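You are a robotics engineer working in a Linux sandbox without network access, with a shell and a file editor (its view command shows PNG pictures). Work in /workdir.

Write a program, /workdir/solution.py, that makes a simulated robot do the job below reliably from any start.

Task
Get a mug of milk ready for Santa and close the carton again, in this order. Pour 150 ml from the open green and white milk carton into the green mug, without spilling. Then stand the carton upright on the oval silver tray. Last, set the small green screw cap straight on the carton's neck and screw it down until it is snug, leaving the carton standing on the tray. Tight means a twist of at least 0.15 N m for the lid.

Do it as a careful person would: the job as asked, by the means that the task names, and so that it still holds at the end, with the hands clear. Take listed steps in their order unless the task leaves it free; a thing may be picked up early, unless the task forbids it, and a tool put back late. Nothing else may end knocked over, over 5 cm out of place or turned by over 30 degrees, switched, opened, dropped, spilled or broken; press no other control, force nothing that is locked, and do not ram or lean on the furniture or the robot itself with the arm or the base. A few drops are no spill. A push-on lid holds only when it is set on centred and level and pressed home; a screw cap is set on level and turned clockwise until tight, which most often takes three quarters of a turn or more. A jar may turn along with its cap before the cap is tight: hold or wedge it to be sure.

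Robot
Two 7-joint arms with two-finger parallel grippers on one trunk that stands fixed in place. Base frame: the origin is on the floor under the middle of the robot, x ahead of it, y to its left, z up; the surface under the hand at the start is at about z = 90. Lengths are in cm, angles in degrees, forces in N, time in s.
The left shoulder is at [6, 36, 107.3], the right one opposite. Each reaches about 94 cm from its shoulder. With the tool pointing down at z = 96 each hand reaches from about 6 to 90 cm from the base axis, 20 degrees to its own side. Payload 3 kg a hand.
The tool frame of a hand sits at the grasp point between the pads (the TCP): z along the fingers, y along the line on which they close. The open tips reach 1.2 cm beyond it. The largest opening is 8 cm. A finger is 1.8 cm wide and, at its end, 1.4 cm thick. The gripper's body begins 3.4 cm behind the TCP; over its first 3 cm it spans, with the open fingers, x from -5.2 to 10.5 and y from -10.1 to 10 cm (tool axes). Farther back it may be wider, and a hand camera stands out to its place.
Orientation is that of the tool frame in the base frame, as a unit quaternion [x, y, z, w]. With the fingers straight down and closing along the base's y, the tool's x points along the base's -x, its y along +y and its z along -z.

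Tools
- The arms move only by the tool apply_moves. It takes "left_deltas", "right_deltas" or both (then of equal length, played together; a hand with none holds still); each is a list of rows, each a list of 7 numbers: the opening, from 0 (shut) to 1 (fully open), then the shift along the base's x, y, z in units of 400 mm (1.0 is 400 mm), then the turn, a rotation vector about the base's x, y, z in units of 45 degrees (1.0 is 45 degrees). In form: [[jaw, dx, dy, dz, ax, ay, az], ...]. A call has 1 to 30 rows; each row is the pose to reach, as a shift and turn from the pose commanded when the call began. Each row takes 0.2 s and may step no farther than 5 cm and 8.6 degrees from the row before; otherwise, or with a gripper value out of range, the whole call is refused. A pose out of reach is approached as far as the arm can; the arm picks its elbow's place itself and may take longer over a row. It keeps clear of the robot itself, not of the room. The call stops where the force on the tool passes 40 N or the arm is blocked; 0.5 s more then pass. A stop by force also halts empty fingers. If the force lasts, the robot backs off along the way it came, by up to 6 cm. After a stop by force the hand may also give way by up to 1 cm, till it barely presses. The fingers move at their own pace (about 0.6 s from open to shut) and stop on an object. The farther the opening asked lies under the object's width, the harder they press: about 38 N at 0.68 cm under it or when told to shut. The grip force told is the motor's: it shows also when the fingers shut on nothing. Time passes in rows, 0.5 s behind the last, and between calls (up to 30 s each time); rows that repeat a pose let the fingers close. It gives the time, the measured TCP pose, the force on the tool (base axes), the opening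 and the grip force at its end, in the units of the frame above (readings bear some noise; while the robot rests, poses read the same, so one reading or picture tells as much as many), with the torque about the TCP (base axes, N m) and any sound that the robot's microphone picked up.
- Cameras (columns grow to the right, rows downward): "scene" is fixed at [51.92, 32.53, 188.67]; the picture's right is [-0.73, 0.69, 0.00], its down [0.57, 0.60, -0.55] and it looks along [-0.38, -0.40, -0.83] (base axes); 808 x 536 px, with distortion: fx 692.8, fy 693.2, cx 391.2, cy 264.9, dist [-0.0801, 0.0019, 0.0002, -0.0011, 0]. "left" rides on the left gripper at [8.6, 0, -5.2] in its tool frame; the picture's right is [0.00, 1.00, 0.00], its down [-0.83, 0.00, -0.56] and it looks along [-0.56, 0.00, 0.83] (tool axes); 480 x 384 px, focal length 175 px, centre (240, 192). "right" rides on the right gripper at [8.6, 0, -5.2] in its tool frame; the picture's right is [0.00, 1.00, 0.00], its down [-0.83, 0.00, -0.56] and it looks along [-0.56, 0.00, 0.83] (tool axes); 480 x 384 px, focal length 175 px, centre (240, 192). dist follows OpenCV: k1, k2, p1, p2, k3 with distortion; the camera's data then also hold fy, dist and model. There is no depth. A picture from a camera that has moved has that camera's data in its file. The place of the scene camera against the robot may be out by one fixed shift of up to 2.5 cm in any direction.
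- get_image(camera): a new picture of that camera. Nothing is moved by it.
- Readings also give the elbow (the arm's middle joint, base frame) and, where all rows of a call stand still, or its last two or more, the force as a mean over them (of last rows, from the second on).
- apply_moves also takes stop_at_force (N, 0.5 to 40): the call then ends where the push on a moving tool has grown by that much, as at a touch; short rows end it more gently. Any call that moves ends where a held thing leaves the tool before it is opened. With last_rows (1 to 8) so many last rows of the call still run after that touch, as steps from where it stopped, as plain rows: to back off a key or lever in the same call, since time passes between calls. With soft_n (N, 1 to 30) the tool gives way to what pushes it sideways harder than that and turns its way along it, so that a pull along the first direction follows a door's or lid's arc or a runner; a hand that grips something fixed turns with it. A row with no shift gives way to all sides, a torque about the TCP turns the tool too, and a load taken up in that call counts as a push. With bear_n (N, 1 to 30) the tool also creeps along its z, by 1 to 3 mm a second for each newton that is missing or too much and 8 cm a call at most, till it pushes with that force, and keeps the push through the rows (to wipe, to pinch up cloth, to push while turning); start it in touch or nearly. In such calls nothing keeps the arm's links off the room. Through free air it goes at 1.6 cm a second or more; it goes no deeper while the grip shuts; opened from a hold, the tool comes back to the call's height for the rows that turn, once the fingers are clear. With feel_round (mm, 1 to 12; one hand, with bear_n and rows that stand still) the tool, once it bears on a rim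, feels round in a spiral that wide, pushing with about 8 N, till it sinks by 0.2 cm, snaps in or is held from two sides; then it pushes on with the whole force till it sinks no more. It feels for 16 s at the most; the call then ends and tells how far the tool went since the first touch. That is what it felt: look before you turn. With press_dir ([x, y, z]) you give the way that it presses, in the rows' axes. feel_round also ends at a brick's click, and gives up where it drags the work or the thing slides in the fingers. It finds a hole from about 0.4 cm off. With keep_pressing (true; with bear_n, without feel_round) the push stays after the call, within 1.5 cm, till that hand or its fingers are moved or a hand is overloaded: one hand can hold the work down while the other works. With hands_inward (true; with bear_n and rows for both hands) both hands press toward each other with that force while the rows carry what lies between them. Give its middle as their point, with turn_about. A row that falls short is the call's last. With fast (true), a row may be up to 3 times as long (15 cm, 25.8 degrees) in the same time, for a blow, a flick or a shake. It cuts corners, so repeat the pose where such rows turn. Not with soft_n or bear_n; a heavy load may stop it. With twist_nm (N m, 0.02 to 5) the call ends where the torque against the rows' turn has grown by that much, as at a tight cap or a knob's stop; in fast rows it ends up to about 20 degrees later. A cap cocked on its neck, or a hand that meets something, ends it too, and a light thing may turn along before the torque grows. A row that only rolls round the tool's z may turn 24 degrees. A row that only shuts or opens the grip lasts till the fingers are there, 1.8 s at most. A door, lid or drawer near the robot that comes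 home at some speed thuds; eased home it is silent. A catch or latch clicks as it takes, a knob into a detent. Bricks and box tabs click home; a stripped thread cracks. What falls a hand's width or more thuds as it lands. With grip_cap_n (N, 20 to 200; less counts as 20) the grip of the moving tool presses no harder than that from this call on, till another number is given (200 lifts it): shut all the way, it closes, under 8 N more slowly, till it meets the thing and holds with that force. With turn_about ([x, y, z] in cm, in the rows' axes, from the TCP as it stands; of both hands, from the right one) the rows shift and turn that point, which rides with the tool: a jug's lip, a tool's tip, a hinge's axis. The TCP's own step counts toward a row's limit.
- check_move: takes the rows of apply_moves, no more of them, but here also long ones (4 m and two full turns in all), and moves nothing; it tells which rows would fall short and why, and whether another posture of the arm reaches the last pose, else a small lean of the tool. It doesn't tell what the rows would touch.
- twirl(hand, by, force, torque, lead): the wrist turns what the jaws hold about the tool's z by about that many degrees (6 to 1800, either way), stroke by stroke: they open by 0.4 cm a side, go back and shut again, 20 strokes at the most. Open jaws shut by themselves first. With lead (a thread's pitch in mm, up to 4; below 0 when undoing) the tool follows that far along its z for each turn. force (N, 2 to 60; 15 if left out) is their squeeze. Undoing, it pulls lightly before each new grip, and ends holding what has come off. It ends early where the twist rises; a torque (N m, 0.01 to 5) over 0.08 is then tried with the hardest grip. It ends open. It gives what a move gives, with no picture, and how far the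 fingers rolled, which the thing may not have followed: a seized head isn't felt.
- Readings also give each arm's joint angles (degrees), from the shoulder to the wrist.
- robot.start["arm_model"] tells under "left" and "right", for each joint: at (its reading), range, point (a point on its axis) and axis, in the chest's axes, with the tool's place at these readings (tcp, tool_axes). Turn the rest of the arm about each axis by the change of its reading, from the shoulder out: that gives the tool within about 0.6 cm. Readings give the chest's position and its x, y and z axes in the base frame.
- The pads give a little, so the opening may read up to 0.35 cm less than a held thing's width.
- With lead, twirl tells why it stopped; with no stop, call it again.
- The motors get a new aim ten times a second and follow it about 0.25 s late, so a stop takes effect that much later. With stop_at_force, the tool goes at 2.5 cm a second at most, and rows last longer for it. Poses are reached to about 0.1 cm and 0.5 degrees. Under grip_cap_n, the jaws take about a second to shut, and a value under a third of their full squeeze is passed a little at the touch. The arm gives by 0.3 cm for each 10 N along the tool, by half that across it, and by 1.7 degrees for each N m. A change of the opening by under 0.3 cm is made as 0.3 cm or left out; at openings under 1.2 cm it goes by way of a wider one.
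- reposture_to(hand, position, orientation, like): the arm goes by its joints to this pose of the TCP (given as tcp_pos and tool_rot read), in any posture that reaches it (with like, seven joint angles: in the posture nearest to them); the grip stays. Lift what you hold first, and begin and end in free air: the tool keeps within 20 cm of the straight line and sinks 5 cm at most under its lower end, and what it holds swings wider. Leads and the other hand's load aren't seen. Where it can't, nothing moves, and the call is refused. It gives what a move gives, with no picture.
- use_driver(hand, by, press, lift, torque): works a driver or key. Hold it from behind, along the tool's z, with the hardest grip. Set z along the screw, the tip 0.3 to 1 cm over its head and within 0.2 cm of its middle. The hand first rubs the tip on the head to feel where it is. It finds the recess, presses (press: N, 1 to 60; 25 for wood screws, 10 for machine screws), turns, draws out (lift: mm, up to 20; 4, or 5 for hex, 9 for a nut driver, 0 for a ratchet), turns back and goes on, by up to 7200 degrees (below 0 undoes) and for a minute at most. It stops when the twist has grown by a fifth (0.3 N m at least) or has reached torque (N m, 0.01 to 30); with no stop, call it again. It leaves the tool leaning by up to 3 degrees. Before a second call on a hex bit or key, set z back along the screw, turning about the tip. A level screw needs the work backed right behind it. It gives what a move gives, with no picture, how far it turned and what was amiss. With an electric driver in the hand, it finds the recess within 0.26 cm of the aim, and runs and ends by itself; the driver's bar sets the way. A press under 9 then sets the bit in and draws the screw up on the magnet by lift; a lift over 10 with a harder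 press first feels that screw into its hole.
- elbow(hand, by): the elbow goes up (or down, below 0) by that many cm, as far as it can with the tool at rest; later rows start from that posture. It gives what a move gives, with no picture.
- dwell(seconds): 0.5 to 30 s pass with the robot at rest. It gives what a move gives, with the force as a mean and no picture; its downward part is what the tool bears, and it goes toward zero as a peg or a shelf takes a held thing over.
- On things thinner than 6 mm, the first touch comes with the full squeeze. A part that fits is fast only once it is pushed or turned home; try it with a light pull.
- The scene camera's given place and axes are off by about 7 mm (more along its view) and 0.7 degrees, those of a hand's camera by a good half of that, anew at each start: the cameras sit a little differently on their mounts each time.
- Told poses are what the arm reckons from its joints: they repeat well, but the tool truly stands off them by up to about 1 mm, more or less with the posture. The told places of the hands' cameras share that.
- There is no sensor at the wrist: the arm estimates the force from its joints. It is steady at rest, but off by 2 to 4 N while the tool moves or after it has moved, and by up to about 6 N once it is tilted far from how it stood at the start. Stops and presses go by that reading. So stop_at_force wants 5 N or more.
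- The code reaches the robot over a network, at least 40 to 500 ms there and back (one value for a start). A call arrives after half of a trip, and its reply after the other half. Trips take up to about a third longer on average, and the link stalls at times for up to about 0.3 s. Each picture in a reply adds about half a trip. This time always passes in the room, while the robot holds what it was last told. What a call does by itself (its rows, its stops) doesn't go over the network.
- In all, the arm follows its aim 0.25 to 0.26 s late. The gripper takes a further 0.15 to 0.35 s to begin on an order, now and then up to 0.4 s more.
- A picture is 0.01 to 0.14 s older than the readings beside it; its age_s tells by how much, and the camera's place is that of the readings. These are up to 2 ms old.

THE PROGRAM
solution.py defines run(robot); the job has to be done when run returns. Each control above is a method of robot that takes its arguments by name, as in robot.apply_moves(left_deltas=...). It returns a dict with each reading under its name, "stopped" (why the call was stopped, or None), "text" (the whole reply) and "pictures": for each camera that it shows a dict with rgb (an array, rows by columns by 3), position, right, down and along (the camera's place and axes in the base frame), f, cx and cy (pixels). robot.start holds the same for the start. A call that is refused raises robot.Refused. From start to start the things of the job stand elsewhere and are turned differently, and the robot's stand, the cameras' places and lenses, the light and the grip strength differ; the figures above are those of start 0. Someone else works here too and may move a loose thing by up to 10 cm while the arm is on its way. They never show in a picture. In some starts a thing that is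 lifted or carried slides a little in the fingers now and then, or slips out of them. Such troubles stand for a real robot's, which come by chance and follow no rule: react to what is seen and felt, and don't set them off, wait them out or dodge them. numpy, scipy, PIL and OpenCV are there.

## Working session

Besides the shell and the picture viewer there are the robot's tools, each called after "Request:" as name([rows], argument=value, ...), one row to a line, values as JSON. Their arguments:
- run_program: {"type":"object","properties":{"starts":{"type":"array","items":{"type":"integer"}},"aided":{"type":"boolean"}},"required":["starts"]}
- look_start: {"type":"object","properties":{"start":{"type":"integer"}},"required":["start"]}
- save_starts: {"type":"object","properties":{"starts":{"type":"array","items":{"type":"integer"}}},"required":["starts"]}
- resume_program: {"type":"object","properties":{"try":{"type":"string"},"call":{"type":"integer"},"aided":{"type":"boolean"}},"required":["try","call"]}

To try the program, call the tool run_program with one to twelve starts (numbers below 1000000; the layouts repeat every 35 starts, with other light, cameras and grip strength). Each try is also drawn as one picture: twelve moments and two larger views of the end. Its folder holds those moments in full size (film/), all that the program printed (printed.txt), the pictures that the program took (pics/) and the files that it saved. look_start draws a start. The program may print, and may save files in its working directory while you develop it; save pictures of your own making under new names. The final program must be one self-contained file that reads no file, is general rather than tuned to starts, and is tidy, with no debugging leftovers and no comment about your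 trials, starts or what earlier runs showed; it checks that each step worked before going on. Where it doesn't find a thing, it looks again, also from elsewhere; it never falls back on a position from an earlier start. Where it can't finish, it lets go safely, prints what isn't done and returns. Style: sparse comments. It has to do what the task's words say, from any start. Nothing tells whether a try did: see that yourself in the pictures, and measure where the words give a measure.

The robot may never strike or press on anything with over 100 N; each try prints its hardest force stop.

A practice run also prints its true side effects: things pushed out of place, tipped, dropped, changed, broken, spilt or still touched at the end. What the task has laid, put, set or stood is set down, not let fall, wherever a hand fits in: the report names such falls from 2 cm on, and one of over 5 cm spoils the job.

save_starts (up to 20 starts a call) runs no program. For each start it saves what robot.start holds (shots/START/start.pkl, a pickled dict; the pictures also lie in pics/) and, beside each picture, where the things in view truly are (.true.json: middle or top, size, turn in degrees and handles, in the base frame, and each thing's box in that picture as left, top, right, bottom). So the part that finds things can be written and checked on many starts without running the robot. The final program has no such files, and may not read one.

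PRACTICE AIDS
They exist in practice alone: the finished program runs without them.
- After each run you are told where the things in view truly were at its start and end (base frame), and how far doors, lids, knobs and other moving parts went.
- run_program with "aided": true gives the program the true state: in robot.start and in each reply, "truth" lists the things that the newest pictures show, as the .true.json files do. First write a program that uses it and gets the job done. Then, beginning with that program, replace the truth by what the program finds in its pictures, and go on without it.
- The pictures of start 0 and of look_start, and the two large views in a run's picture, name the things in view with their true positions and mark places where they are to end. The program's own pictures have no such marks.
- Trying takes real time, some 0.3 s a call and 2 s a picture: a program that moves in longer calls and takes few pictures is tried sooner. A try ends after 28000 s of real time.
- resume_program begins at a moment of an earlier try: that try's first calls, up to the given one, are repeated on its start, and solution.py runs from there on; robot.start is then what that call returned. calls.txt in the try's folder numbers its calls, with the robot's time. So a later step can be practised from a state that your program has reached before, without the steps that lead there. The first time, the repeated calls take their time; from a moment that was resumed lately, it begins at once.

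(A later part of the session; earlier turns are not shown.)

```bash
cd /workdir && sed -n 1,520p solution.py
```

```text
"""Pour 150 ml of milk into the mug, stand the carton on the tray and screw its cap on.

The left hand holds the carton. The right hand watches the level in the mug and fits the cap.
Lengths are in cm and angles in degrees.
"""
from collections import namedtuple
from functools import cached_property

import cv2
import numpy as np
from scipy.spatial.transform import Rotation

UP = np.array([0.0, 0.0, 1.0])
FLAT = np.array([1.0, 1.0, 0.0])


class Trouble(Exception):
    pass


class Lost(Trouble):
    """A thing is not where it was expected."""


class Dropped(Trouble):
    """A held thing has left the fingers."""


# ---------------------------------------------------------------- geometry

def sin(a):
    return np.sin(np.radians(a))


def cos(a):
    return np.cos(np.radians(a))


def norm(v):
    return float(np.linalg.norm(v))


def unit(v):
    v = np.asarray(v, float)
    return v / np.maximum(np.linalg.norm(v, axis=-1, keepdims=True), 1e-9)


def wrap(a, period=360):
    return (a + period / 2) % period - period / 2


def heading(a):
    a = np.asarray(a, float)
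    return np.stack([cos(a), sin(a), 0 * a], -1)


def bearing(v):
    return float(np.degrees(np.arctan2(v[1], v[0])))


def rotation(v):
    return Rotation.from_rotvec(np.asarray(v, float), degrees=True).as_matrix()


def turn_of(R):
    return Rotation.from_matrix(R).as_rotvec(degrees=True)


def frame(z, x):
    z = unit(z)
    x = unit(x - z * np.dot(x, z))
    return np.column_stack([x, np.cross(z, x), z])


def pointing_down(a):
    return frame(-UP, heading(a))


def pointing_level(a):
    return frame(heading(a), UP)


def segment(a, b, n=10):
    return np.linspace(np.asarray(a, float), np.asarray(b, float), n)


def arc(radius, z, start=0, end=360, n=48):
    return radius * heading(start + (np.arange(n) + 0.5) * (end - start) / n) + z * UP


def grid(reach, step):
    ticks = [np.arange(-round(r / step), round(r / step) + 1) * step for r in reach]
    return np.stack(np.meshgrid(*ticks), -1).reshape(-1, len(ticks))


# ---------------------------------------------------------------- pictures

GREEN = np.array([-0.8, 0.9, -0.1])
LIGHT = np.array([0.4, 0.7, 0.6])
DARK = np.array([-1.0, -0.2, 0.0])
ANY = np.zeros(3)

CAMERA_PLACE = np.array([8.6, 0.0, -5.2])
CAMERA_DIP = 34.25
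CAMERA_AXES = rotation([0, -CAMERA_DIP, 0]) @ rotation([0, 0, 90])

# Straight edges of one fully open finger and of the hand's body, in the tool frame.
FINGER_EDGES = np.array([
    [[0.86, 5.20, 0.975], [0.86, 4.15, 0.945]],
    [[0.87, 5.386, 0.60], [0.87, 5.393, -0.50]],
    [[0.87, 4.864, 0.60], [0.87, 4.878, -0.48]],
    [[0.60, 4.704, -0.63], [-0.60, 4.710, -0.624]],
    [[-0.865, 4.70, -0.555], [-0.865, 4.14, -0.548]],
    [[0.92, 5.748, -0.986], [1.011, 6.399, -2.104]],
    [[-0.895, 4.905, -0.95], [-1.007, 5.497, -1.926]],
    [[0.895, 4.956, -0.964], [1.006, 5.589, -2.089]],
    [[1.409, 4.30, -3.404], [1.409, 1.20, -3.404]]])


def sample(image, uv):
    count = uv.size // 2
    rows = np.resize(uv.astype(np.float32), (count // 1000 + 1, 1000, 2))
    out = cv2.remap(image, rows, None, cv2.INTER_LINEAR, borderMode=cv2.BORDER_REPLICATE)
    return out.reshape((-1,) + image.shape[2:])[:count].reshape(uv.shape[:-1] + image.shape[2:])


class View:
    """A hand camera's picture, placed by the pose of the tool and the camera's mount on it."""

    def __init__(self, picture, place, axes, mount, opening=None):
        self.image = cv2.GaussianBlur(picture["rgb"].astype(np.float32), (0, 0), 0.7)
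        self.origin = place + axes @ (CAMERA_PLACE + mount[:3])
        self.axes = axes @ rotation(mount[3:]) @ CAMERA_AXES
        self.focal = picture["f"]
        self.centre = np.array([picture["cx"], picture["cy"]]) - 0.5
        self.clear = np.zeros(self.image.shape[:2], np.uint8)
        self.clear[2:-2, 2:-2] = 1
        if opening is not None:
            self.hide_hand(place, axes, opening / 2)

    def hide_hand(self, place, axes, half):
        def hide(points):
            uv = self.project(place + np.array(points) @ axes.T)
            cv2.fillConvexPoly(self.clear, cv2.convexHull(np.round(uv).astype(np.int32)), 0)

        for side in (-1, 1):
            for outline in ([(-0.1, 1.15), (1.55, 1.15), (1.7, -0.8), (-0.1, -0.8)],
                            [(0.6, -0.6), (1.75, -0.6), (2.7, -2.3), (2.7, -3.6), (1.0, -3.6)]):
                hide([(x, side * (half + y), z) for y, z in outline for x in (-1.05, 1.05)])
        hide([(x, y, -3.3) for x in (1.45, -3.0) for y in (-12, 12)])

    def project(self, points):
        q = (points - self.origin) @ self.axes
        return self.centre + self.focal * q[..., :2] / np.maximum(q[..., 2:], 0.1)

    def shows(self, points):
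        return self.shows_pixel(self.project(points))

    def shows_pixel(self, uv):
        u, v = np.moveaxis(np.round(uv).astype(int), -1, 0)
        rows, columns = self.clear.shape
        return self.clear[np.clip(v, 0, rows - 1), np.clip(u, 0, columns - 1)] > 0

    def colours(self, points):
        return sample(self.image, self.project(points))

    @cached_property
    def green(self):
        r, g, b = np.moveaxis(self.image, -1, 0)
        return np.clip((np.minimum(g - r + 0.35 * (g - b), g - b) / (g + 12) - 0.02) / 0.13, 0, 1)

    @cached_property
    def pale(self):
        """High on white and silver things, low on red wood and on green."""
        return np.log(self.image.min(2) + 12)

    @cached_property
    def red(self):
        return np.log(self.image[..., 0] + 12)

    def scale_at(self, point):
        return self.focal / norm(point - self.origin)

    def mean(self, feature, points, shifts):
        """For each shift of the points, the feature's mean over those that show; NaN if few do."""
        uv = self.project(points + shifts[:, None])
        shown = self.shows_pixel(uv)
        total = (sample(feature, uv) * shown).sum(1)
        return np.where(shown.mean(1) > 0.4, total / np.maximum(shown.sum(1), 1), np.nan)


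def best(score, shifts, count=1, apart=3.0):
    """The best scores that lie apart from each other, with their shifts."""
    score, found = np.nan_to_num(score, nan=-9.0), []
    for _ in range(count):
        k = score.argmax()
        found.append((score[k], shifts[k]))
        score[np.linalg.norm(shifts - shifts[k], axis=1) < apart] = -9.0
    return found


def flanks(eye, radius, low, high, n, tint=ANY):
    """The two outlines of a cylinder about z, as seen from the eye."""
    half = np.degrees(np.arccos(min(radius / max(norm(eye[:2]), 1e-6), 1)))
    line = segment(low * UP, high * UP, n)
    return [(line + radius * heading(bearing(eye) + a), line.mean(0), tint) for a in (-half, half)]


def placed(curves, place, axes):
    return [(place + points @ axes.T, place + axes @ inside, tint) for points, inside, tint in curves]


def outline(view, curves):
    """Pixels, tangents, outward normals and tints of curves given as (points, a point inside, tint inside)."""
    uv, along, out, tint = [], [], [], []
    for points, inside, colour in curves:
        p = view.project(points)
        t = unit(np.gradient(p, axis=0))
        n = t[:, ::-1] * [1, -1]
        n *= np.where(((p - view.project(inside)) * n).sum(1) < 0, -1, 1)[:, None]
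        uv.append(p), along.append(t), out.append(n), tint.append(np.tile(colour, (len(p), 1)))
    return [np.concatenate(a) for a in (uv, along, out, tint)]


def contrast(view, feature, curves, shifts, widths):
    """For each shift of the tinted curves, how much the feature drops across them, over widths in pixels."""
    curves = [curve for curve in curves if curve[2].any()]
    _, _, out, tint = outline(view, curves)
    uv = view.project(np.concatenate([curve[0] for curve in curves]) + shifts[:, None])
    drop = sum(sample(feature, uv - w * out) - sample(feature, uv + w * out) for w in widths) / len(widths)
    shown = view.shows_pixel(uv)
    return (np.tanh(2 * drop) * np.sign(tint[:, 1]) * shown).sum(1) / np.maximum(shown.sum(1), 0.7 * len(out))


def sharpness(view, curves, shifts):
    """For each shift of the curves, how much the colour changes across them."""
    out = outline(view, curves)[2]
    uv = view.project(np.concatenate([curve[0] for curve in curves]) + shifts[:, None])
    change = np.linalg.norm(sample(view.image, uv - 1.5 * out) - sample(view.image, uv + 1.5 * out), axis=-1)
    return np.tanh(change / 40).mean(1)


def trace_edges(view, curves, reach):
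    """Seek each curve's edge along its normals."""
    uv, along, out, tint = outline(view, curves)
    steps = np.arange(-reach - 1, reach + 1.01, 0.5)
    line = uv[:, None] + out[:, None] * steps[:, None]
    profile = sum(sample(view.image, line + k * along[:, None]) for k in (-1, 0, 1)) / 3
    drop, steps = profile[:, :-2] - profile[:, 2:], steps[1:-1]
    edge = np.where(tint.any(1)[:, None], (drop * tint[:, None]).sum(2), np.linalg.norm(drop, axis=2))
    crest = (edge[:, 1:-1] >= edge[:, :-2]) & (edge[:, 1:-1] >= edge[:, 2:])
    merit = crest * np.sqrt(np.maximum(edge[:, 1:-1], 0)) * np.exp(-0.5 * (steps[1:-1] / reach) ** 2)
    k, i = np.arange(len(uv)), merit.argmax(1) + 1
    a, b, c = edge[k, i - 1], edge[k, i], edge[k, i + 1]
    shift = steps[i] + np.clip(0.25 * (a - c) / np.minimum(a - 2 * b + c, -1e-6), -0.25, 0.25)
    shown = view.shows_pixel(uv + 2 * out) & view.shows_pixel(uv - 2 * out)
    strength = np.clip((b - 2.5) / 5, 0, 1) * crest[k, i - 1] * shown
    return uv + out * shift[:, None], out, strength, shown


def fit_edges(views, model, guess, spread, reaches=(5, 3, 2, 1.5)):
    """Fit the curves of model(x) to the edges in the views.

    Returns x, the share of the shown points that lie on an edge, and the share that shows.
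    """
    guess, spread = np.array(guess, float), np.array(spread, float)
    x = guess.copy()
    for reach in reaches:
        traced = [trace_edges(view, model(x), reach) for view in views]
        found, out, strength, shown = (np.concatenate(a) for a in zip(*traced))

        def miss(y):
            points = np.concatenate([curve[0] for curve in model(y)])
            return ((np.concatenate([view.project(points) for view in views]) - found) * out).sum(1)

        r = miss(x)
        slope = np.column_stack([(miss(x + d) - r) * 1e3 for d in np.diag(spread * 1e-3)])
        step = np.zeros(len(x))
        for width in (reach, reach / 2, reach / 3, reach / 3):
            w = strength / (1 + ((r + slope @ step) / width) ** 2) ** 2
            step = -np.linalg.solve(slope.T @ (slope * w[:, None]) + np.eye(len(x)),
                                    slope.T @ (w * r) + (x - guess) / spread)
        x = x + step * spread
    good = (np.abs(miss(x)) < 1.0) & (strength > 0.3)
    return x, good.sum() / max(shown.sum(), 1), shown.mean()


def find_mount(pictures):
    """How a camera truly sits on its hand, from the edges of the open fingers in its pictures."""
    lines = [segment(a * side, b * side, 7) for side in ([1, 1, 1], [1, -1, 1]) for a, b in FINGER_EDGES]
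    views = [View(p, np.zeros(3), np.eye(3), np.zeros(6)) for p in pictures]

    def model(x):
        R = rotation(x[3:])
        return [((line - CAMERA_PLACE - x[:3]) @ R + CAMERA_PLACE, UP, ANY) for line in lines]

    across, along = np.arange(-1.2, 1.21, 0.08), np.arange(-1.8, 1.81, 0.15)
    shifts = np.stack(np.meshgrid(across, across, along), -1).reshape(-1, 3) @ CAMERA_AXES.T
    score = np.zeros(len(shifts))
    slopes = [[cv2.Sobel(v.image, -1, *d) / 8 for d in ((1, 0), (0, 1))] for v in views]
    for line in lines:
        t = unit(np.diff(views[0].project(line[[0, -1]]), axis=0))[0]
        edge = np.mean([np.minimum(np.linalg.norm(gx * t[1] - gy * t[0], axis=2), 15)
                        - 0.5 * np.minimum(np.linalg.norm(gx * t[0] + gy * t[1], axis=2), 15)
                        for gx, gy in slopes], 0).astype(np.float32)
        score += sample(edge, views[0].project(line[::2, None] - shifts)).sum(0)
    guess = np.r_[shifts[score.argmax()], 0, 0, 0]
    return fit_edges(views, model, guess, [1.0] * 3 + [0.6] * 3, (4, 3, 2, 1.5))[0]


Fit = namedtuple("Fit", "place axes contrast support")


def fit_thing(view, feature, edges_for, place, attitudes, axes, reach, spread):
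    """Fit the edges of a thing near a place, in one of the attitudes. Reach and spread go by the axes."""
    scale = view.scale_at(place)
    step = max(0.1, 1.4 / scale)
    shifts = grid(reach, step) @ axes.T
    tried, fits = [], []
    for R in attitudes:
        edges = placed(edges_for((view.origin - place) @ R), place, R)
        tried.append((*best(contrast(view, feature, edges, shifts, (0.8 * step * scale, 2 * step * scale)),
                            shifts)[0], R))
    for _, shift, R in sorted(tried, key=lambda t: -t[0])[:3]:
        edges = edges_for((view.origin - place - shift) @ R)

        def pose(x):
            return place + shift + axes @ x[:3], axes @ rotation(x[3:]) @ axes.T @ R

        x, support, _ = fit_edges([view], lambda x: placed(edges, *pose(x)), np.zeros(6), spread,
                                  (max(3, 0.2 * scale), max(2.5, 0.12 * scale), 2, 1.5))
        sharp = contrast(view, feature, placed(edges, *pose(x)), np.zeros((1, 3)), (2, 3))[0]
        fits.append(Fit(*pose(x), sharp, support))
    return max(fits, key=lambda fit: fit.contrast + fit.support)


# ---------------------------------------------------------------- the carton

TABLE = 90.0

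# The carton's frame lies in the middle of the neck's mouth: z up, x through a side with a flap.
CARTON_HEIGHT = 23.23
CARTON_WIDTH = 6.7
ROOF = -1.15
FLANGE, FLANGE_RADIUS = -1.01, 1.65
NECK_RADIUS, LIP = 1.05, 0.9


def neck_edges(eye):
    near = bearing(eye)
    edges = [(arc(FLANGE_RADIUS, FLANGE, near - 100, near + 100, 20), FLANGE * UP, -GREEN)]
    if eye[2] < 1.5 * norm(eye[:2]):
        edges += flanks(eye, NECK_RADIUS, -0.55, -0.08, 5)
        rim = near + (180 if eye[2] > 0 else 0)
        edges.append((arc(NECK_RADIUS, 0, rim - 65, rim + 65, 10), -0.5 * UP, ANY))
    return edges


def carton_edges(eye):
    """The edges of the carton's upper end that the eye sees."""
    edges = neck_edges(eye)
    for quarter in range(4):
        R, flap = rotation([0, 0, 90 * quarter]), quarter % 2 == 0
        half = 3.47 if flap else 3.3
        if (eye @ R)[0] < half + 0.1 * norm(eye):
            lines = [segment([half, 1.6 * s, ROOF], [half, 3.1 * s, ROOF], 5) for s in (-1, 1)]
            inside = np.array([0, 0, ROOF - 0.3 * (eye[2] < 0.5 * norm(eye))])
        elif flap:
            lines = [segment([3.56, 2.85 * s, -1.4], [3.56, 0.28 * s, -4.0], 10) for s in (-1, 1)]
            inside = np.array([half, 0, ROOF])
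        else:
            lines = [segment([half, -2.8, -1.76], [half, 2.8, -1.76], 16)]
            inside = np.array([half, 0, ROOF])
        edges += placed([(line, inside, GREEN) for line in lines], np.zeros(3), R)
    return edges


def fit_carton(view, *search):
    fit = fit_thing(view, view.green, carton_edges, *search)
    return fit if fit.contrast > 0.2 and fit.support > 0.35 and fit.contrast + fit.support > 0.75 else None


def standing_carton(view, top, side, reach=1.5, turns=(0, 90)):
    """The pose of the upright carton near a guess of its top and of a side's heading, or None."""
    return fit_carton(view, top, [rotation((side + a) * UP) for a in turns], np.eye(3), (reach, reach, 0),
                      (0.5, 0.5, 0.07, 0.05, 0.05, 4))


def find_carton(view, floor=TABLE):
    middle = view.origin * FLAT + (floor + CARTON_HEIGHT) * UP
    shifts = grid((25, 35, 0), 0.5)
    rings = [view.mean(view.green, middle + arc(radius, ROOF, n=12), shifts) for radius in (1.0, 2.7, 5.6)]
    for _, shift in best(rings[1] - (rings[0] + rings[2]) / 2, shifts, 3):
        found = standing_carton(view, middle + shift, 0, 0.8, range(0, 180, 6))
        if found:
            return found
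    return None


def held_carton(view, top, carton, tool):
    """The pose of the carton in the fingers, which may have slid from the pose given; or None."""
    attitudes = [rotation(swing * tool[:, 1]) @ carton for swing in (-3, 0, 3)]
    for slide in (0, 4, 6):
        fit = fit_carton(view, top - slide * tool[:, 0], attitudes, tool, (3.6, 0, 0.8), (0.4, 0.1, 0.3, 0.3, 1.5, 0.3))
        if fit:
            return fit
    return None


# ---------------------------------------------------------------- the mug, the tray and the cap

MUG_RIM, MUG_RADIUS = TABLE + 9.5, 3.85
TRAY_FLOOR, TRAY_RIM, TRAY_HALVES = TABLE + 1.93, TABLE + 3.2, np.array([16.25, 10.6, 1.0])
CAP_RADIUS, CAP_HEIGHT = 1.35, 1.15


def green_spokes(view, mug, radii):
    spokes = mug + heading(np.arange(0, 360, 3))[:, None] * radii[:, None] - 2 * UP
    return (sample(view.green, view.project(spokes)) * view.shows(spokes)).mean(1)


def rim_of(mug, radius=MUG_RADIUS):
    return [(mug + arc(radius, 0, n=60), mug, LIGHT)]


def fit_mug(view, guess, reach):
    """The middle of the mug's rim within reach of a guess, or None."""
    guess = guess * FLAT + MUG_RIM * UP
    scale = view.scale_at(guess)
    shifts = grid((reach, reach, 0), max(0.12, 1.5 / scale))
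    fits = []
    for score, shift in best(contrast(view, view.pale, rim_of(guess), shifts, (1.5, 3)), shifts, 3 if reach > 3 else 1):
        x, support, shown = fit_edges([view], lambda x: rim_of(x[:3], x[3]), [*(guess + shift), MUG_RADIUS],
                                      (0.5, 0.5, 0.02, 0.4 / scale), (3, 2, 1.5))
        outside = green_spokes(view, x[:3], np.linspace(4.5, 6.0, 4)).max()
        if support > 0.6 and shown > 0.5 and outside > 0.3:
            fits.append((score + support, x[:3]))
    return max(fits, key=lambda f: f[0])[1] if fits else None


def find_handle(view, mug):
    """The heading of the mug's handle as seen from above, or None."""
    green = green_spokes(view, mug, np.linspace(4.8, 7.0, 8))
    score = sum(np.roll(green, k) for k in (-1, 0, 1)) / 3 - np.maximum(np.roll(green, 8), np.roll(green, -8)) / 2
    return 3.0 * score.argmax() if score.max() > 0.3 else None


def oval(x):
    middle = np.array([x[0], x[1], TRAY_RIM])
    return [(middle + (arc(1, 0, n=72) * TRAY_HALVES) @ rotation([0, 0, x[2]]).T, middle, LIGHT)]


def fit_tray(view, guess, reach):
    """The middle of the tray within reach of a guess and the heading of its length, or None."""
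    shifts = grid((reach, reach, 0), 0.7)
    tried = [(*best(contrast(view, view.pale, oval([*guess[:2], turn]), shifts, (3,)), shifts)[0], turn)
             for turn in range(0, 180, 10)]
    score, shift, turn = max(tried, key=lambda t: t[0])
    x, support, shown = fit_edges([view], oval, [*(guess + shift)[:2], turn], (1, 1, 6), (4, 3, 3))
    return (np.array([x[0], x[1], TRAY_RIM]), x[2]) if score > 0.28 and support > 0.3 and shown > 0.6 else None


def cap_outline(eye):
    """The cap as seen from above. Its frame lies in the middle of its lower rim."""
    near = bearing(eye)
    return [(arc(1.2, CAP_HEIGHT - 0.05, near + 100, near + 260, 14), CAP_HEIGHT * UP, GREEN),
            (arc(CAP_RADIUS, 0.05, near - 80, near + 80, 14), np.zeros(3), GREEN)]


def cap_skirt(eye):
    """The lower part of the cap as seen from its side."""
    rim = bearing(eye) + (0 if eye[2] > 0 else 180)
    return ([(arc(CAP_RADIUS - 0.06, 0, rim - 70, rim + 70, 20), 0.5 * UP, DARK)]
            + flanks(eye, CAP_RADIUS, 0.08, 0.16, 3, DARK) + flanks(eye, CAP_RADIUS - 0.03, 0.3, 0.55, 5, DARK))


def lying_cap(view, guess, reach):
    """The foot of the cap that lies at the height of the guess and within reach of it, or None."""
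    shifts = grid((reach, reach, 0), max(0.1, 1.2 / view.scale_at(guess)))
    rings = [view.mean(view.green, guess + arc(radius, CAP_HEIGHT / 2, n=12), shifts) for radius in (0.7, 2.3)]
    spread = [0.5] * 2 + [0.02] * 4
    fits = [fit_thing(view, view.green, cap_outline, guess + shift, [np.eye(3)], np.eye(3), (0.6, 0.6, 0), spread)
            for score, shift in best(rings[0] - rings[1], shifts, 4) if score > 0.6]
    fit = max(fits, key=lambda f: f.contrast + f.support, default=None)
    return fit.place if fit and fit.contrast > 0.7 and fit.support > (0.55 if reach > 2 else 0.35) else None


def shows_hollow(view, foot):
    """Whether the cap, seen from close by, lies open side up: its top is evenly lit, its hollow is not."""
    face = foot + np.concatenate([arc(radius, CAP_HEIGHT, n=int(40 * radius)) for radius in (0.2, 0.45, 0.65, 0.85)])
    return np.ptp(np.quantile(sample(view.red, view.project(face)), (0.08, 0.92))) > 0.22


def cap_sag(view, foot):
    """How far under the given place the cap hangs in the fingers; NaN if it does not show."""
    spread = (0.05, 0.05, 0.3, 0.02, 0.02, 0.02)
    fit = fit_thing(view, view.green, cap_outline, foot, [np.eye(3)], np.eye(3), (0, 0, 0.9), spread)
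    return foot[2] - fit.place[2] if fit.contrast > 0.5 else np.nan


def sight_axes(view, point):
    """Axes with x along the level line of sight to the point and z up."""
    return rotation(bearing(point - view.origin) * UP)


def neck_from_side(view, top):
    """The middle of the bare neck's mouth, seen from close by at about its height; or None."""
    eye, axes = view.origin - top, sight_axes(view, top)
    near = bearing(eye)
    edges = flanks(eye, NECK_RADIUS, -0.85, -0.08, 12) + [
        (arc(NECK_RADIUS, 0, near + 110, near + 250, 14), -0.5 * UP, ANY),
        (arc(FLANGE_RADIUS, FLANGE, near - 80, near + 80, 10), FLANGE * UP, ANY)]
    shifts = (grid((0.16, 0.5, 0.28), 0.04) * [3, 1, 1]) @ axes.T
    guess = top + best(sharpness(view, placed(edges, top, np.eye(3)), shifts), shifts)[0][1]
    x, support, _ = fit_edges([view], lambda x: placed(edges, x, np.eye(3)), guess, [0.2] * 3, (3, 2, 1.5))
    return x if support > 0.55 else None


def cap_from_side(view, top, foot):
    """The cap's offset from the neck's mouth, sideways and up, and its roll, in the view's axes; or None."""
```

```bash
cd /workdir && sed -n 520,960p solution.py
```

```text
    """The cap's offset from the neck's mouth, sideways and up, and its roll, in the view's axes; or None."""
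    axes = sight_axes(view, top)
    cap = fit_thing(view, view.red, cap_skirt, foot, [np.eye(3)], axes, (0, 0.6, 0.7), (0.2, 0.3, 0.3, 4, 1, 0.01))
    if cap.contrast < 0.4 or cap.support < 0.5:
        return None
    return *((cap.place - top) @ axes)[1:], turn_of(cap.axes) @ axes[:, 0]


def cap_on_neck(view, top):
    """The height of the cap's lower rim over the neck's mouth and its roll, seen from close by; or None."""
    near, along = bearing(view.origin - top), sight_axes(view, top)[:, 0]
    rim = [(arc(CAP_RADIUS - 0.04, 0, near - 55, near + 55, 30), 0.5 * UP, DARK)]
    shifts = grid((0, 0, 0.7), 0.02) - 0.3 * UP
    ungreen = np.log(view.image + 12) @ np.float32([0.5, -0.8, 0.5])
    tried = []
    for roll in range(-12, 13):
        score = contrast(view, ungreen, placed(rim, top, rotation(roll * along)), shifts, (1.5, 3))
        tried.append((*best(score, shifts)[0], roll))
    score, shift, roll = max(tried, key=lambda t: t[0])
    return (shift[2], roll) if score > 0.15 else None


def cap_from_above(view, top, foot):
    """The cap's sideways offset from the neck, in the view's axes; or None."""
    axes, spread = sight_axes(view, top), (0.4, 0.3, 0.1, 0.01, 0.01, 0.01)
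    neck = fit_thing(view, view.green, lambda eye: neck_edges(eye)[:1], top, [np.eye(3)], axes, (0.6, 0.6, 0), spread)
    cap = fit_thing(view, view.green, lambda eye: cap_outline(eye)[1:], foot, [np.eye(3)], axes, (0.6, 0.2, 0), spread)
    if min(neck.support, cap.support) < 0.5:
        return None
    return (cap.place - neck.place) @ sight_axes(view, neck.place)[:, 1]


# ---------------------------------------------------------------- the milk

MUG_FLOOR, MUG_BORE = TABLE + 0.75, 3.45
TILTS = np.arange(30, 140, 0.1)


def kept_at(tilt):
    """The ml that the carton keeps when it leans by the tilt."""
    back = np.linspace(-ROOF, CARTON_HEIGHT, 200)
    wet = CARTON_WIDTH / 2 - LIP + back * (cos(tilt) / sin(tilt))[..., None]
    return CARTON_WIDTH * np.ptp(back) * np.clip(wet, 0, CARTON_WIDTH).mean(-1)


def tilt_keeping(volume):
    return float(np.interp(-volume, -kept_at(TILTS), TILTS))


class Gauge:
    """Reads the ml in the mug off its far wall, against how that wall looked when the mug was empty."""

    HEIGHTS = np.arange(MUG_FLOOR - 1.0, MUG_RIM - 1.5, 0.05)

    def __init__(self):
        self.mug = self.wall = self.empty = None

    def aim(self, view, mug):
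        ring = mug * FLAT + MUG_BORE * heading(bearing(mug - view.origin) + np.arange(-54, 45, 2))
        self.mug, self.wall = mug, ring + self.HEIGHTS[:, None, None] * UP
        if self.empty is None:
            self.take_as_empty(view)

    def take_as_empty(self, view):
        self.empty = self.shade(view)

    def shade(self, view):
        return np.log(view.colours(self.wall).mean(2) + 10)

    def in_place(self, view):
        return contrast(view, view.pale, rim_of(self.mug), np.zeros((1, 3)), (1.5, 3))[0] > 0.3

    def splashed(self, before, view):
        gain = (self.shade(view) - self.shade(before))[self.HEIGHTS < MUG_FLOOR + 5]
        return np.sum(gain - np.median(gain) > 0.25) >= 60

    def volume(self, view):
        """The milk's edge is a sharp step in brightness, with the wall over it unchanged."""
        gain = np.quantile(self.shade(view) - self.empty, 0.3, axis=1)
        step = np.correlate(gain, np.r_[np.ones(6), 0, -np.ones(6)] / 6)
        over = np.correlate(np.pad(step, (0, 23)), np.r_[np.zeros(8), np.ones(16)] / 16)
        score = step - 2 * np.maximum(over, 0)
        if score.max() < 0.08:
            return 0.0
        return max(self.HEIGHTS[6 + score.argmax()] - MUG_FLOOR, 0) * np.pi * MUG_BORE ** 2


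# ---------------------------------------------------------------- the hands

def looking_down(eye):
    axes = pointing_down(180) @ rotation([0, CAMERA_DIP, 0])
    return np.asarray(eye, float) - axes @ CAMERA_PLACE, axes


def row_count(shift, turn, step, swing):
    return max(1, int(np.ceil(max(norm(shift) / step, norm(turn) / swing))))


def eased(count):
    """Shares of the way for a move that begins and ends gently, no step being over 1 / count."""
    if count < 2:
        return np.ones(1)
    speed = np.minimum(np.minimum(np.arange(1, count + 3), np.arange(count + 2, 0, -1)), 3)
    return np.cumsum(speed) / speed.sum()


class Hand:
    def __init__(self, robot, readings, name):
        self.robot, self.readings, self.name = robot, readings, name
        self.jaw = 1.0
        self.open_pictures = [robot.start["pictures"][name]]
        self.mount = find_mount(self.open_pictures)

    @property
    def place(self):
        return np.array(self.readings[self.name + "_tcp_pos"], float)

    @property
    def axes(self):
        return Rotation.from_quat(self.readings[self.name + "_tool_rot"]).as_matrix()

    @property
    def opening(self):
        return self.readings[self.name + "_gripper_width"]

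    def note(self, reply):
        self.readings.update(reply)
        return reply["stopped"]

    def look(self):
        picture = self.robot.get_image(camera=self.name)["pictures"][self.name]
        if self.opening > 7.97 and len(self.open_pictures) < 3:
            self.open_pictures.append(picture)
            self.mount = find_mount(self.open_pictures)
        return View(picture, self.place, self.axes, self.mount, self.opening)

    def rows(self, poses):
        place, axes = self.place, self.axes
        return {self.name + "_deltas": [
            [self.jaw, *((p - place) / 40).tolist(), *(turn_of(R @ axes.T) / 45).tolist()] for p, R in poses]}

    def reaches(self, poses):
        return "every row is in reach" in self.robot.check_move(**self.rows(poses))["text"]

    def play(self, poses, **options):
        """Go through the poses, one to a row. Returns why the hand was stopped, if it was."""
        for first in range(0, len(poses), 30):
            stopped = self.note(self.robot.apply_moves(**self.rows(poses[first:first + 30]), **options))
            if stopped and "left the tool" in stopped:
                raise Dropped(f"what the {self.name} hand held slipped out")
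            if stopped:
                return stopped
        return None

    def line_to(self, place, axes, step, swing, ease):
        start, turned = self.place, self.axes
        shift = np.zeros(3) if place is None else place - start
        turn = np.zeros(3) if axes is None else turn_of(axes @ turned.T)
        count = row_count(shift, turn, step, swing)
        shares = eased(count) if ease else np.arange(1, count + 1) / count
        return [(start + s * shift, rotation(s * turn) @ turned) for s in shares]

    def move(self, place=None, axes=None, step=3.5, swing=6.5):
        self.follow(self.line_to(place, axes, step, swing, True))

    def follow(self, poses):
        stopped = self.play(poses)
        place, axes = poses[-1]
        if stopped or norm(self.place - place) > 1.0 or norm(turn_of(self.axes @ axes.T)) > 4:
            raise Trouble(f"the {self.name} hand did not get where it should: {stopped or 'out of reach'}")

    def rise_to(self, z, **pace):
        if self.place[2] < z - 0.3:
            self.move(self.place * FLAT + z * UP, **pace)

    def touch_down(self, depth, step, force):
        """Go down until something is touched, and tell whether it was."""
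        return bool(self.play(self.line_to(self.place - depth * UP, None, step, 5, False), stop_at_force=force))

    def grip(self, opening, **options):
        self.jaw = float(opening) / 8
        self.play([(self.place, self.axes)] * 4, **options)


# ---------------------------------------------------------------- the job

WANTED, LEEWAY = 150.0, 8.0
TWIST = 0.3
LEFT_SHOULDER = np.array([6.0, 36.0, 0.0])
CARRY_HEIGHT = TABLE + 13
POUR_DEPTH, HOLD_DEPTH, GRIP_INSET = 7.8, 8.4, 0.6
FIRST_TILT, LAST_TILT, LIP_SHORT = 45.0, 118.0, 1.5
TRAY_OFFSET, HOLD_SIDE = 2.0, -100.0
CAP_HEADING, PICK_HEADING, CAP_LEAN, CAP_CLEARANCE = 170.0, 210.0, 14.0, 7.0
SEATED, SCREWED_DOWN = -0.3, -0.6
HANDOVER = np.array([6.0, 24.0, 10.0])

TABLE_LOOKOUTS = [(31, 2, 145), (31, 14, 143), (31, -8, 143), (38, 4, 140)]
TRAY_LOOKOUTS = [(33, -35, 146), (38, -44, 146), (31, -26, 146)]
CAP_LOOKOUTS = [(31, -20, 138), (31, -8, 138), (38, -36, 140), (24, -40, 140)]
MUG_LOOKOUTS = [(-6, -14, 136), (-10, -6, 142), (0, -20, 140)]
LEFT_REST = np.array([42.0, 3.0, 120.0]), pointing_level(-110)
RIGHT_REST = np.array([38.0, -28.0, 135.0]), pointing_down(240)

# Spheres that fill a hand, in the tool frame: x, y, z, radius.
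HAND_BULK = np.array([(x, y, -5.0, 1.7) for x in (-3.5, 0) for y in (-8.4, -4, 0, 4, 8.4)]
                     + [(0, y, z, 1.1) for y, z in ((-2.9, 0), (2.9, 0), (-3.6, -2), (3.6, -2))]
                     + [(8.4, 0, -5.4, 2.3), (4.5, 0, -6.5, 2.3)] + [(0, 0, z, 5.0) for z in (-12, -18, -24)])


def side_near(carton, wanted):
    return wanted + wrap(bearing(carton.axes[:, 0]) - wanted, 90)


def pour_pose(mug, side, tilt, mouth):
    """The left hand's pose for a tilt of the carton, given its mouth in the tool frame."""
    ahead, onward = heading(side), heading(side - 90)
    axes = frame(ahead, UP * cos(tilt) + onward * sin(tilt))
    lowest = np.interp(tilt, (FIRST_TILT, 65), (CARRY_HEIGHT, MUG_RIM - 2))
    height = max(lowest + CARTON_HEIGHT * cos(tilt) + 2.55 * sin(tilt), MUG_RIM + 4.5)
    lip = mug * FLAT - (LIP_SHORT + 0.15 * max(0, 60 - tilt)) * onward - 0.6 * ahead + height * UP
    return lip - LIP * (onward * cos(tilt) - UP * sin(tilt)) - axes @ mouth, axes


def watch_poses(mug, side):
    """A pose on the way to the watch over the mug, and the watch itself."""
    gaze, across = heading(side + 150), heading(side + 60)
    axes = frame(gaze * sin(25) - UP * cos(25) + 0.25 * across, across)
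    place = mug - 8.5 * gaze + 11 * UP - axes @ CAMERA_PLACE
    return (place - 8 * gaze + 15 * UP, axes), (place, axes)


def cap_grasp(turn):
    """The right hand's offset from the foot of the lying cap, and its axes."""
    return 1.48 * UP + 0.1 * heading(turn), pointing_down(turn) @ rotation([0, CAP_LEAN, 0])


def trend(times, values):
    """The last value and the slope of a line through the samples that one stray sample does not upset."""
    t, v = np.array(times), np.array(values)
    a, b = np.triu_indices(len(t), 1)
    slope = np.median((v[b] - v[a]) / (t[b] - t[a]))
    return np.median(v + slope * (t[-1] - t)), slope


class Job:
    def __init__(self, robot):
        self.robot, self.readings = robot, dict(robot.start)
        self.left, self.right = (Hand(robot, self.readings, name) for name in ("left", "right"))
        self.carton = self.mug = self.handle = self.tray = self.cap = self.cap_home = None
        self.held = self.held_cap = self.cap_turn = self.cap_upturned = None
        self.side = self.watch = None
        self.tilt = self.poured = 0.0
        self.gauge = Gauge()
        self.floor = TABLE

    # ---- finding things

    def find_tray(self):
        for eye in TRAY_LOOKOUTS:
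            self.right.move(*looking_down(eye))
            view = self.right.look()
            self.tray = fit_tray(view, view.origin, 20)
            if self.tray:
                return
        raise Trouble("the tray was not found")

    def survey(self):
        self.left.rise_to(135)
        for eye in TABLE_LOOKOUTS:
            self.left.move(*looking_down(eye))
            view = self.left.look()
            self.carton, mug = find_carton(view), fit_mug(view, view.origin, 30)
            if mug is not None:
                self.left.move(*looking_down(mug * FLAT + 131 * UP))
                view = self.left.look()
                if self.see_mug(view, mug):
                    self.handle = find_handle(view, self.mug)
            if self.carton and self.mug is not None:
                return
        raise Trouble("the mug was not found" if self.carton else "the carton was not found")

    def see_mug(self, view, guess):
        mug = fit_mug(view, guess, 13)
        self.mug = self.mug if mug is None else mug
        return mug is not None

    def see_carton(self, view):
        fit = standing_carton(view, self.carton.place, bearing(self.carton.axes[:, 0]))
        self.carton = fit or self.carton
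        return fit is not None

    def expect_carton(self):
        if not self.see_carton(self.left.look()):
            raise Lost("the carton is not where it was")

    def holds_carton(self):
        return self.left.opening > CARTON_WIDTH - 1

    def see_held_carton(self):
        """Update where the carton sits in the left hand."""
        place, axes = self.left.place, self.left.axes
        if not self.holds_carton():
            raise Dropped("the carton slipped out of the hand")
        mouth, attitude = self.held
        fit = held_carton(self.left.look(), place + axes @ mouth, axes @ attitude, axes)
        if fit:
            self.held = (fit.place - place) @ axes, axes.T @ fit.axes

    # ---- handling the carton

    def grip_carton(self):
        self.left.grip(0)
        if abs(self.left.opening - CARTON_WIDTH) > 0.6:
            self.left.grip(8)
            raise Lost("the fingers missed the carton")
        place, axes = self.left.place, self.left.axes
        self.held = (self.carton.place - place) @ axes, axes.T @ self.carton.axes

    def carton_foot(self, place, axes):
        mouth, attitude = self.held
        return place + axes @ (mouth - CARTON_HEIGHT * attitude[:, 2])

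    def carton_gap(self):
        return self.carton_foot(self.left.place, self.left.axes)[2] - self.floor

    def raise_carton(self):
        self.left.rise_to(self.left.place[2] + CARRY_HEIGHT - self.floor - self.carton_gap(), step=2)
        self.see_held_carton()

    def has_slid(self, by):
        return self.held[0][0] < POUR_DEPTH - by

    def carry_carton(self, spot, side):
        axes = pointing_level(side)
        self.left.move(spot * FLAT + CARRY_HEIGHT * UP - self.carton_foot(0, axes), axes, step=2.5, swing=4)
        self.see_held_carton()

    def lower_carton(self):
        """Lower the upright carton until it stands. Returns how far over the expected floor that is."""
        if self.carton_gap() > 3.0 and self.left.touch_down(self.carton_gap() - 2.5, 0.5, 15):
            return self.carton_gap()
        for _ in range(3):
            if self.left.touch_down(max(self.carton_gap(), 0) + 0.8, 0.25, 8):
                return self.carton_gap()
        raise Trouble("the carton found nothing to stand on")

    def release_carton(self):
        top = self.carton_foot(self.left.place, self.left.axes) * FLAT + (self.floor + CARTON_HEIGHT) * UP
        self.carton = Fit(top, rotation(bearing((self.left.axes @ self.held[1])[:, 0]) * UP), 0, 0)
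        self.held = None
        self.left.grip(8)

    def draw_back(self):
        """Draw the open left hand away from the carton."""
        way = self.left.axes[:, 2]
        self.left.move(self.left.place - max(7.5 - (self.carton.place - self.left.place) @ way, 0) * way, step=1.5)

    def leave_carton(self):
        self.release_carton()
        self.draw_back()
        self.left.move(*LEFT_REST)

    def close_in(self, side, depth, inset, stages):
        """Bring the level hand round the carton, by stages of (back, up) from its top, and grip it."""
        for back, up in stages:
            side = side_near(self.carton, side)
            self.left.move(self.carton.place - back * heading(side) + up * UP, pointing_level(side))
            self.expect_carton()
        side, top = side_near(self.carton, side), self.carton.place
        self.left.move(top - 6.5 * heading(side) - depth * UP, pointing_level(side))
        view = self.left.look()
        if neck_from_side(view, top) is None and not standing_carton(view, top, side, 0.3):
            raise Lost("the carton is not where it was")
        self.left.move(top - inset * heading(side) - depth * UP, step=1.5)
        self.grip_carton()

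    def can_take_from(self, side):
        top, way = self.carton.place, heading(side)
        stages = [top - back * way + up * UP for back, up in ((12, 12), (12, 4), (9, -8), (0, -8))]
        return (side < bearing(top - LEFT_SHOULDER) - 22
                and self.left.reaches([(place, pointing_level(side)) for place in stages]))

    def turn_carton(self, wanted):
        """Turn the carton on its spot so that a side faces the arm."""
        side = wanted
        for up in (14, 4):
            side = side_near(self.carton, side)
            self.left.move(self.carton.place + up * UP, pointing_down(side - 90))
            self.expect_carton()
        self.left.move(self.carton.place - 2.9 * UP, pointing_down(side_near(self.carton, side) - 90), step=1.5)
        self.grip_carton()
        self.left.move(self.left.place + 0.6 * UP)
        self.left.move(axes=pointing_down(wanted - 90), swing=4)
        self.lower_carton()
        self.release_carton()
        self.left.move(self.left.place + 14 * UP)
        self.expect_carton()

    def take_carton(self):
        side = side_near(self.carton, -95)
        if not self.can_take_from(side):
            side = np.clip(bearing(self.carton.place - LEFT_SHOULDER) - 55, -130, -100)
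            self.turn_carton(side)
        self.left.move(self.carton.place - 10 * heading(side) + 14 * UP, pointing_level(side))
        self.close_in(side, POUR_DEPTH, GRIP_INSET, [(10, 7), (7, -2)])
        self.lift_carton()

    def lift_carton(self):
        """Lift the gripped carton. Where it slides in the fingers, set it down and grip it anew."""
        for _ in range(6):
            self.left.move(self.left.place + 3 * UP, step=1)
            self.see_held_carton()
            if not self.has_slid(0.8):
                self.raise_carton()
                if not self.has_slid(1.5):
                    return
            self.lower_carton()
            self.release_carton()
            self.left.move(self.left.place * FLAT + (self.carton.place[2] - POUR_DEPTH) * UP, step=1)
            self.grip_carton()
        raise Trouble("the carton keeps sliding in the fingers")

    def fetch_carton(self):
        self.right.rise_to(137)
        self.find_tray()
        for _ in range(5):
            self.survey()
            try:
                self.take_carton()
                return
            except (Lost, Dropped):
                self.held = None
                self.left.grip(8)
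                self.draw_back()
        raise Trouble("the carton could not be picked up")

    # ---- pouring

    def bring_to_mug(self):
        """Hold the carton beside the mug, from a side that both arms reach and that is clear of the handle."""
```

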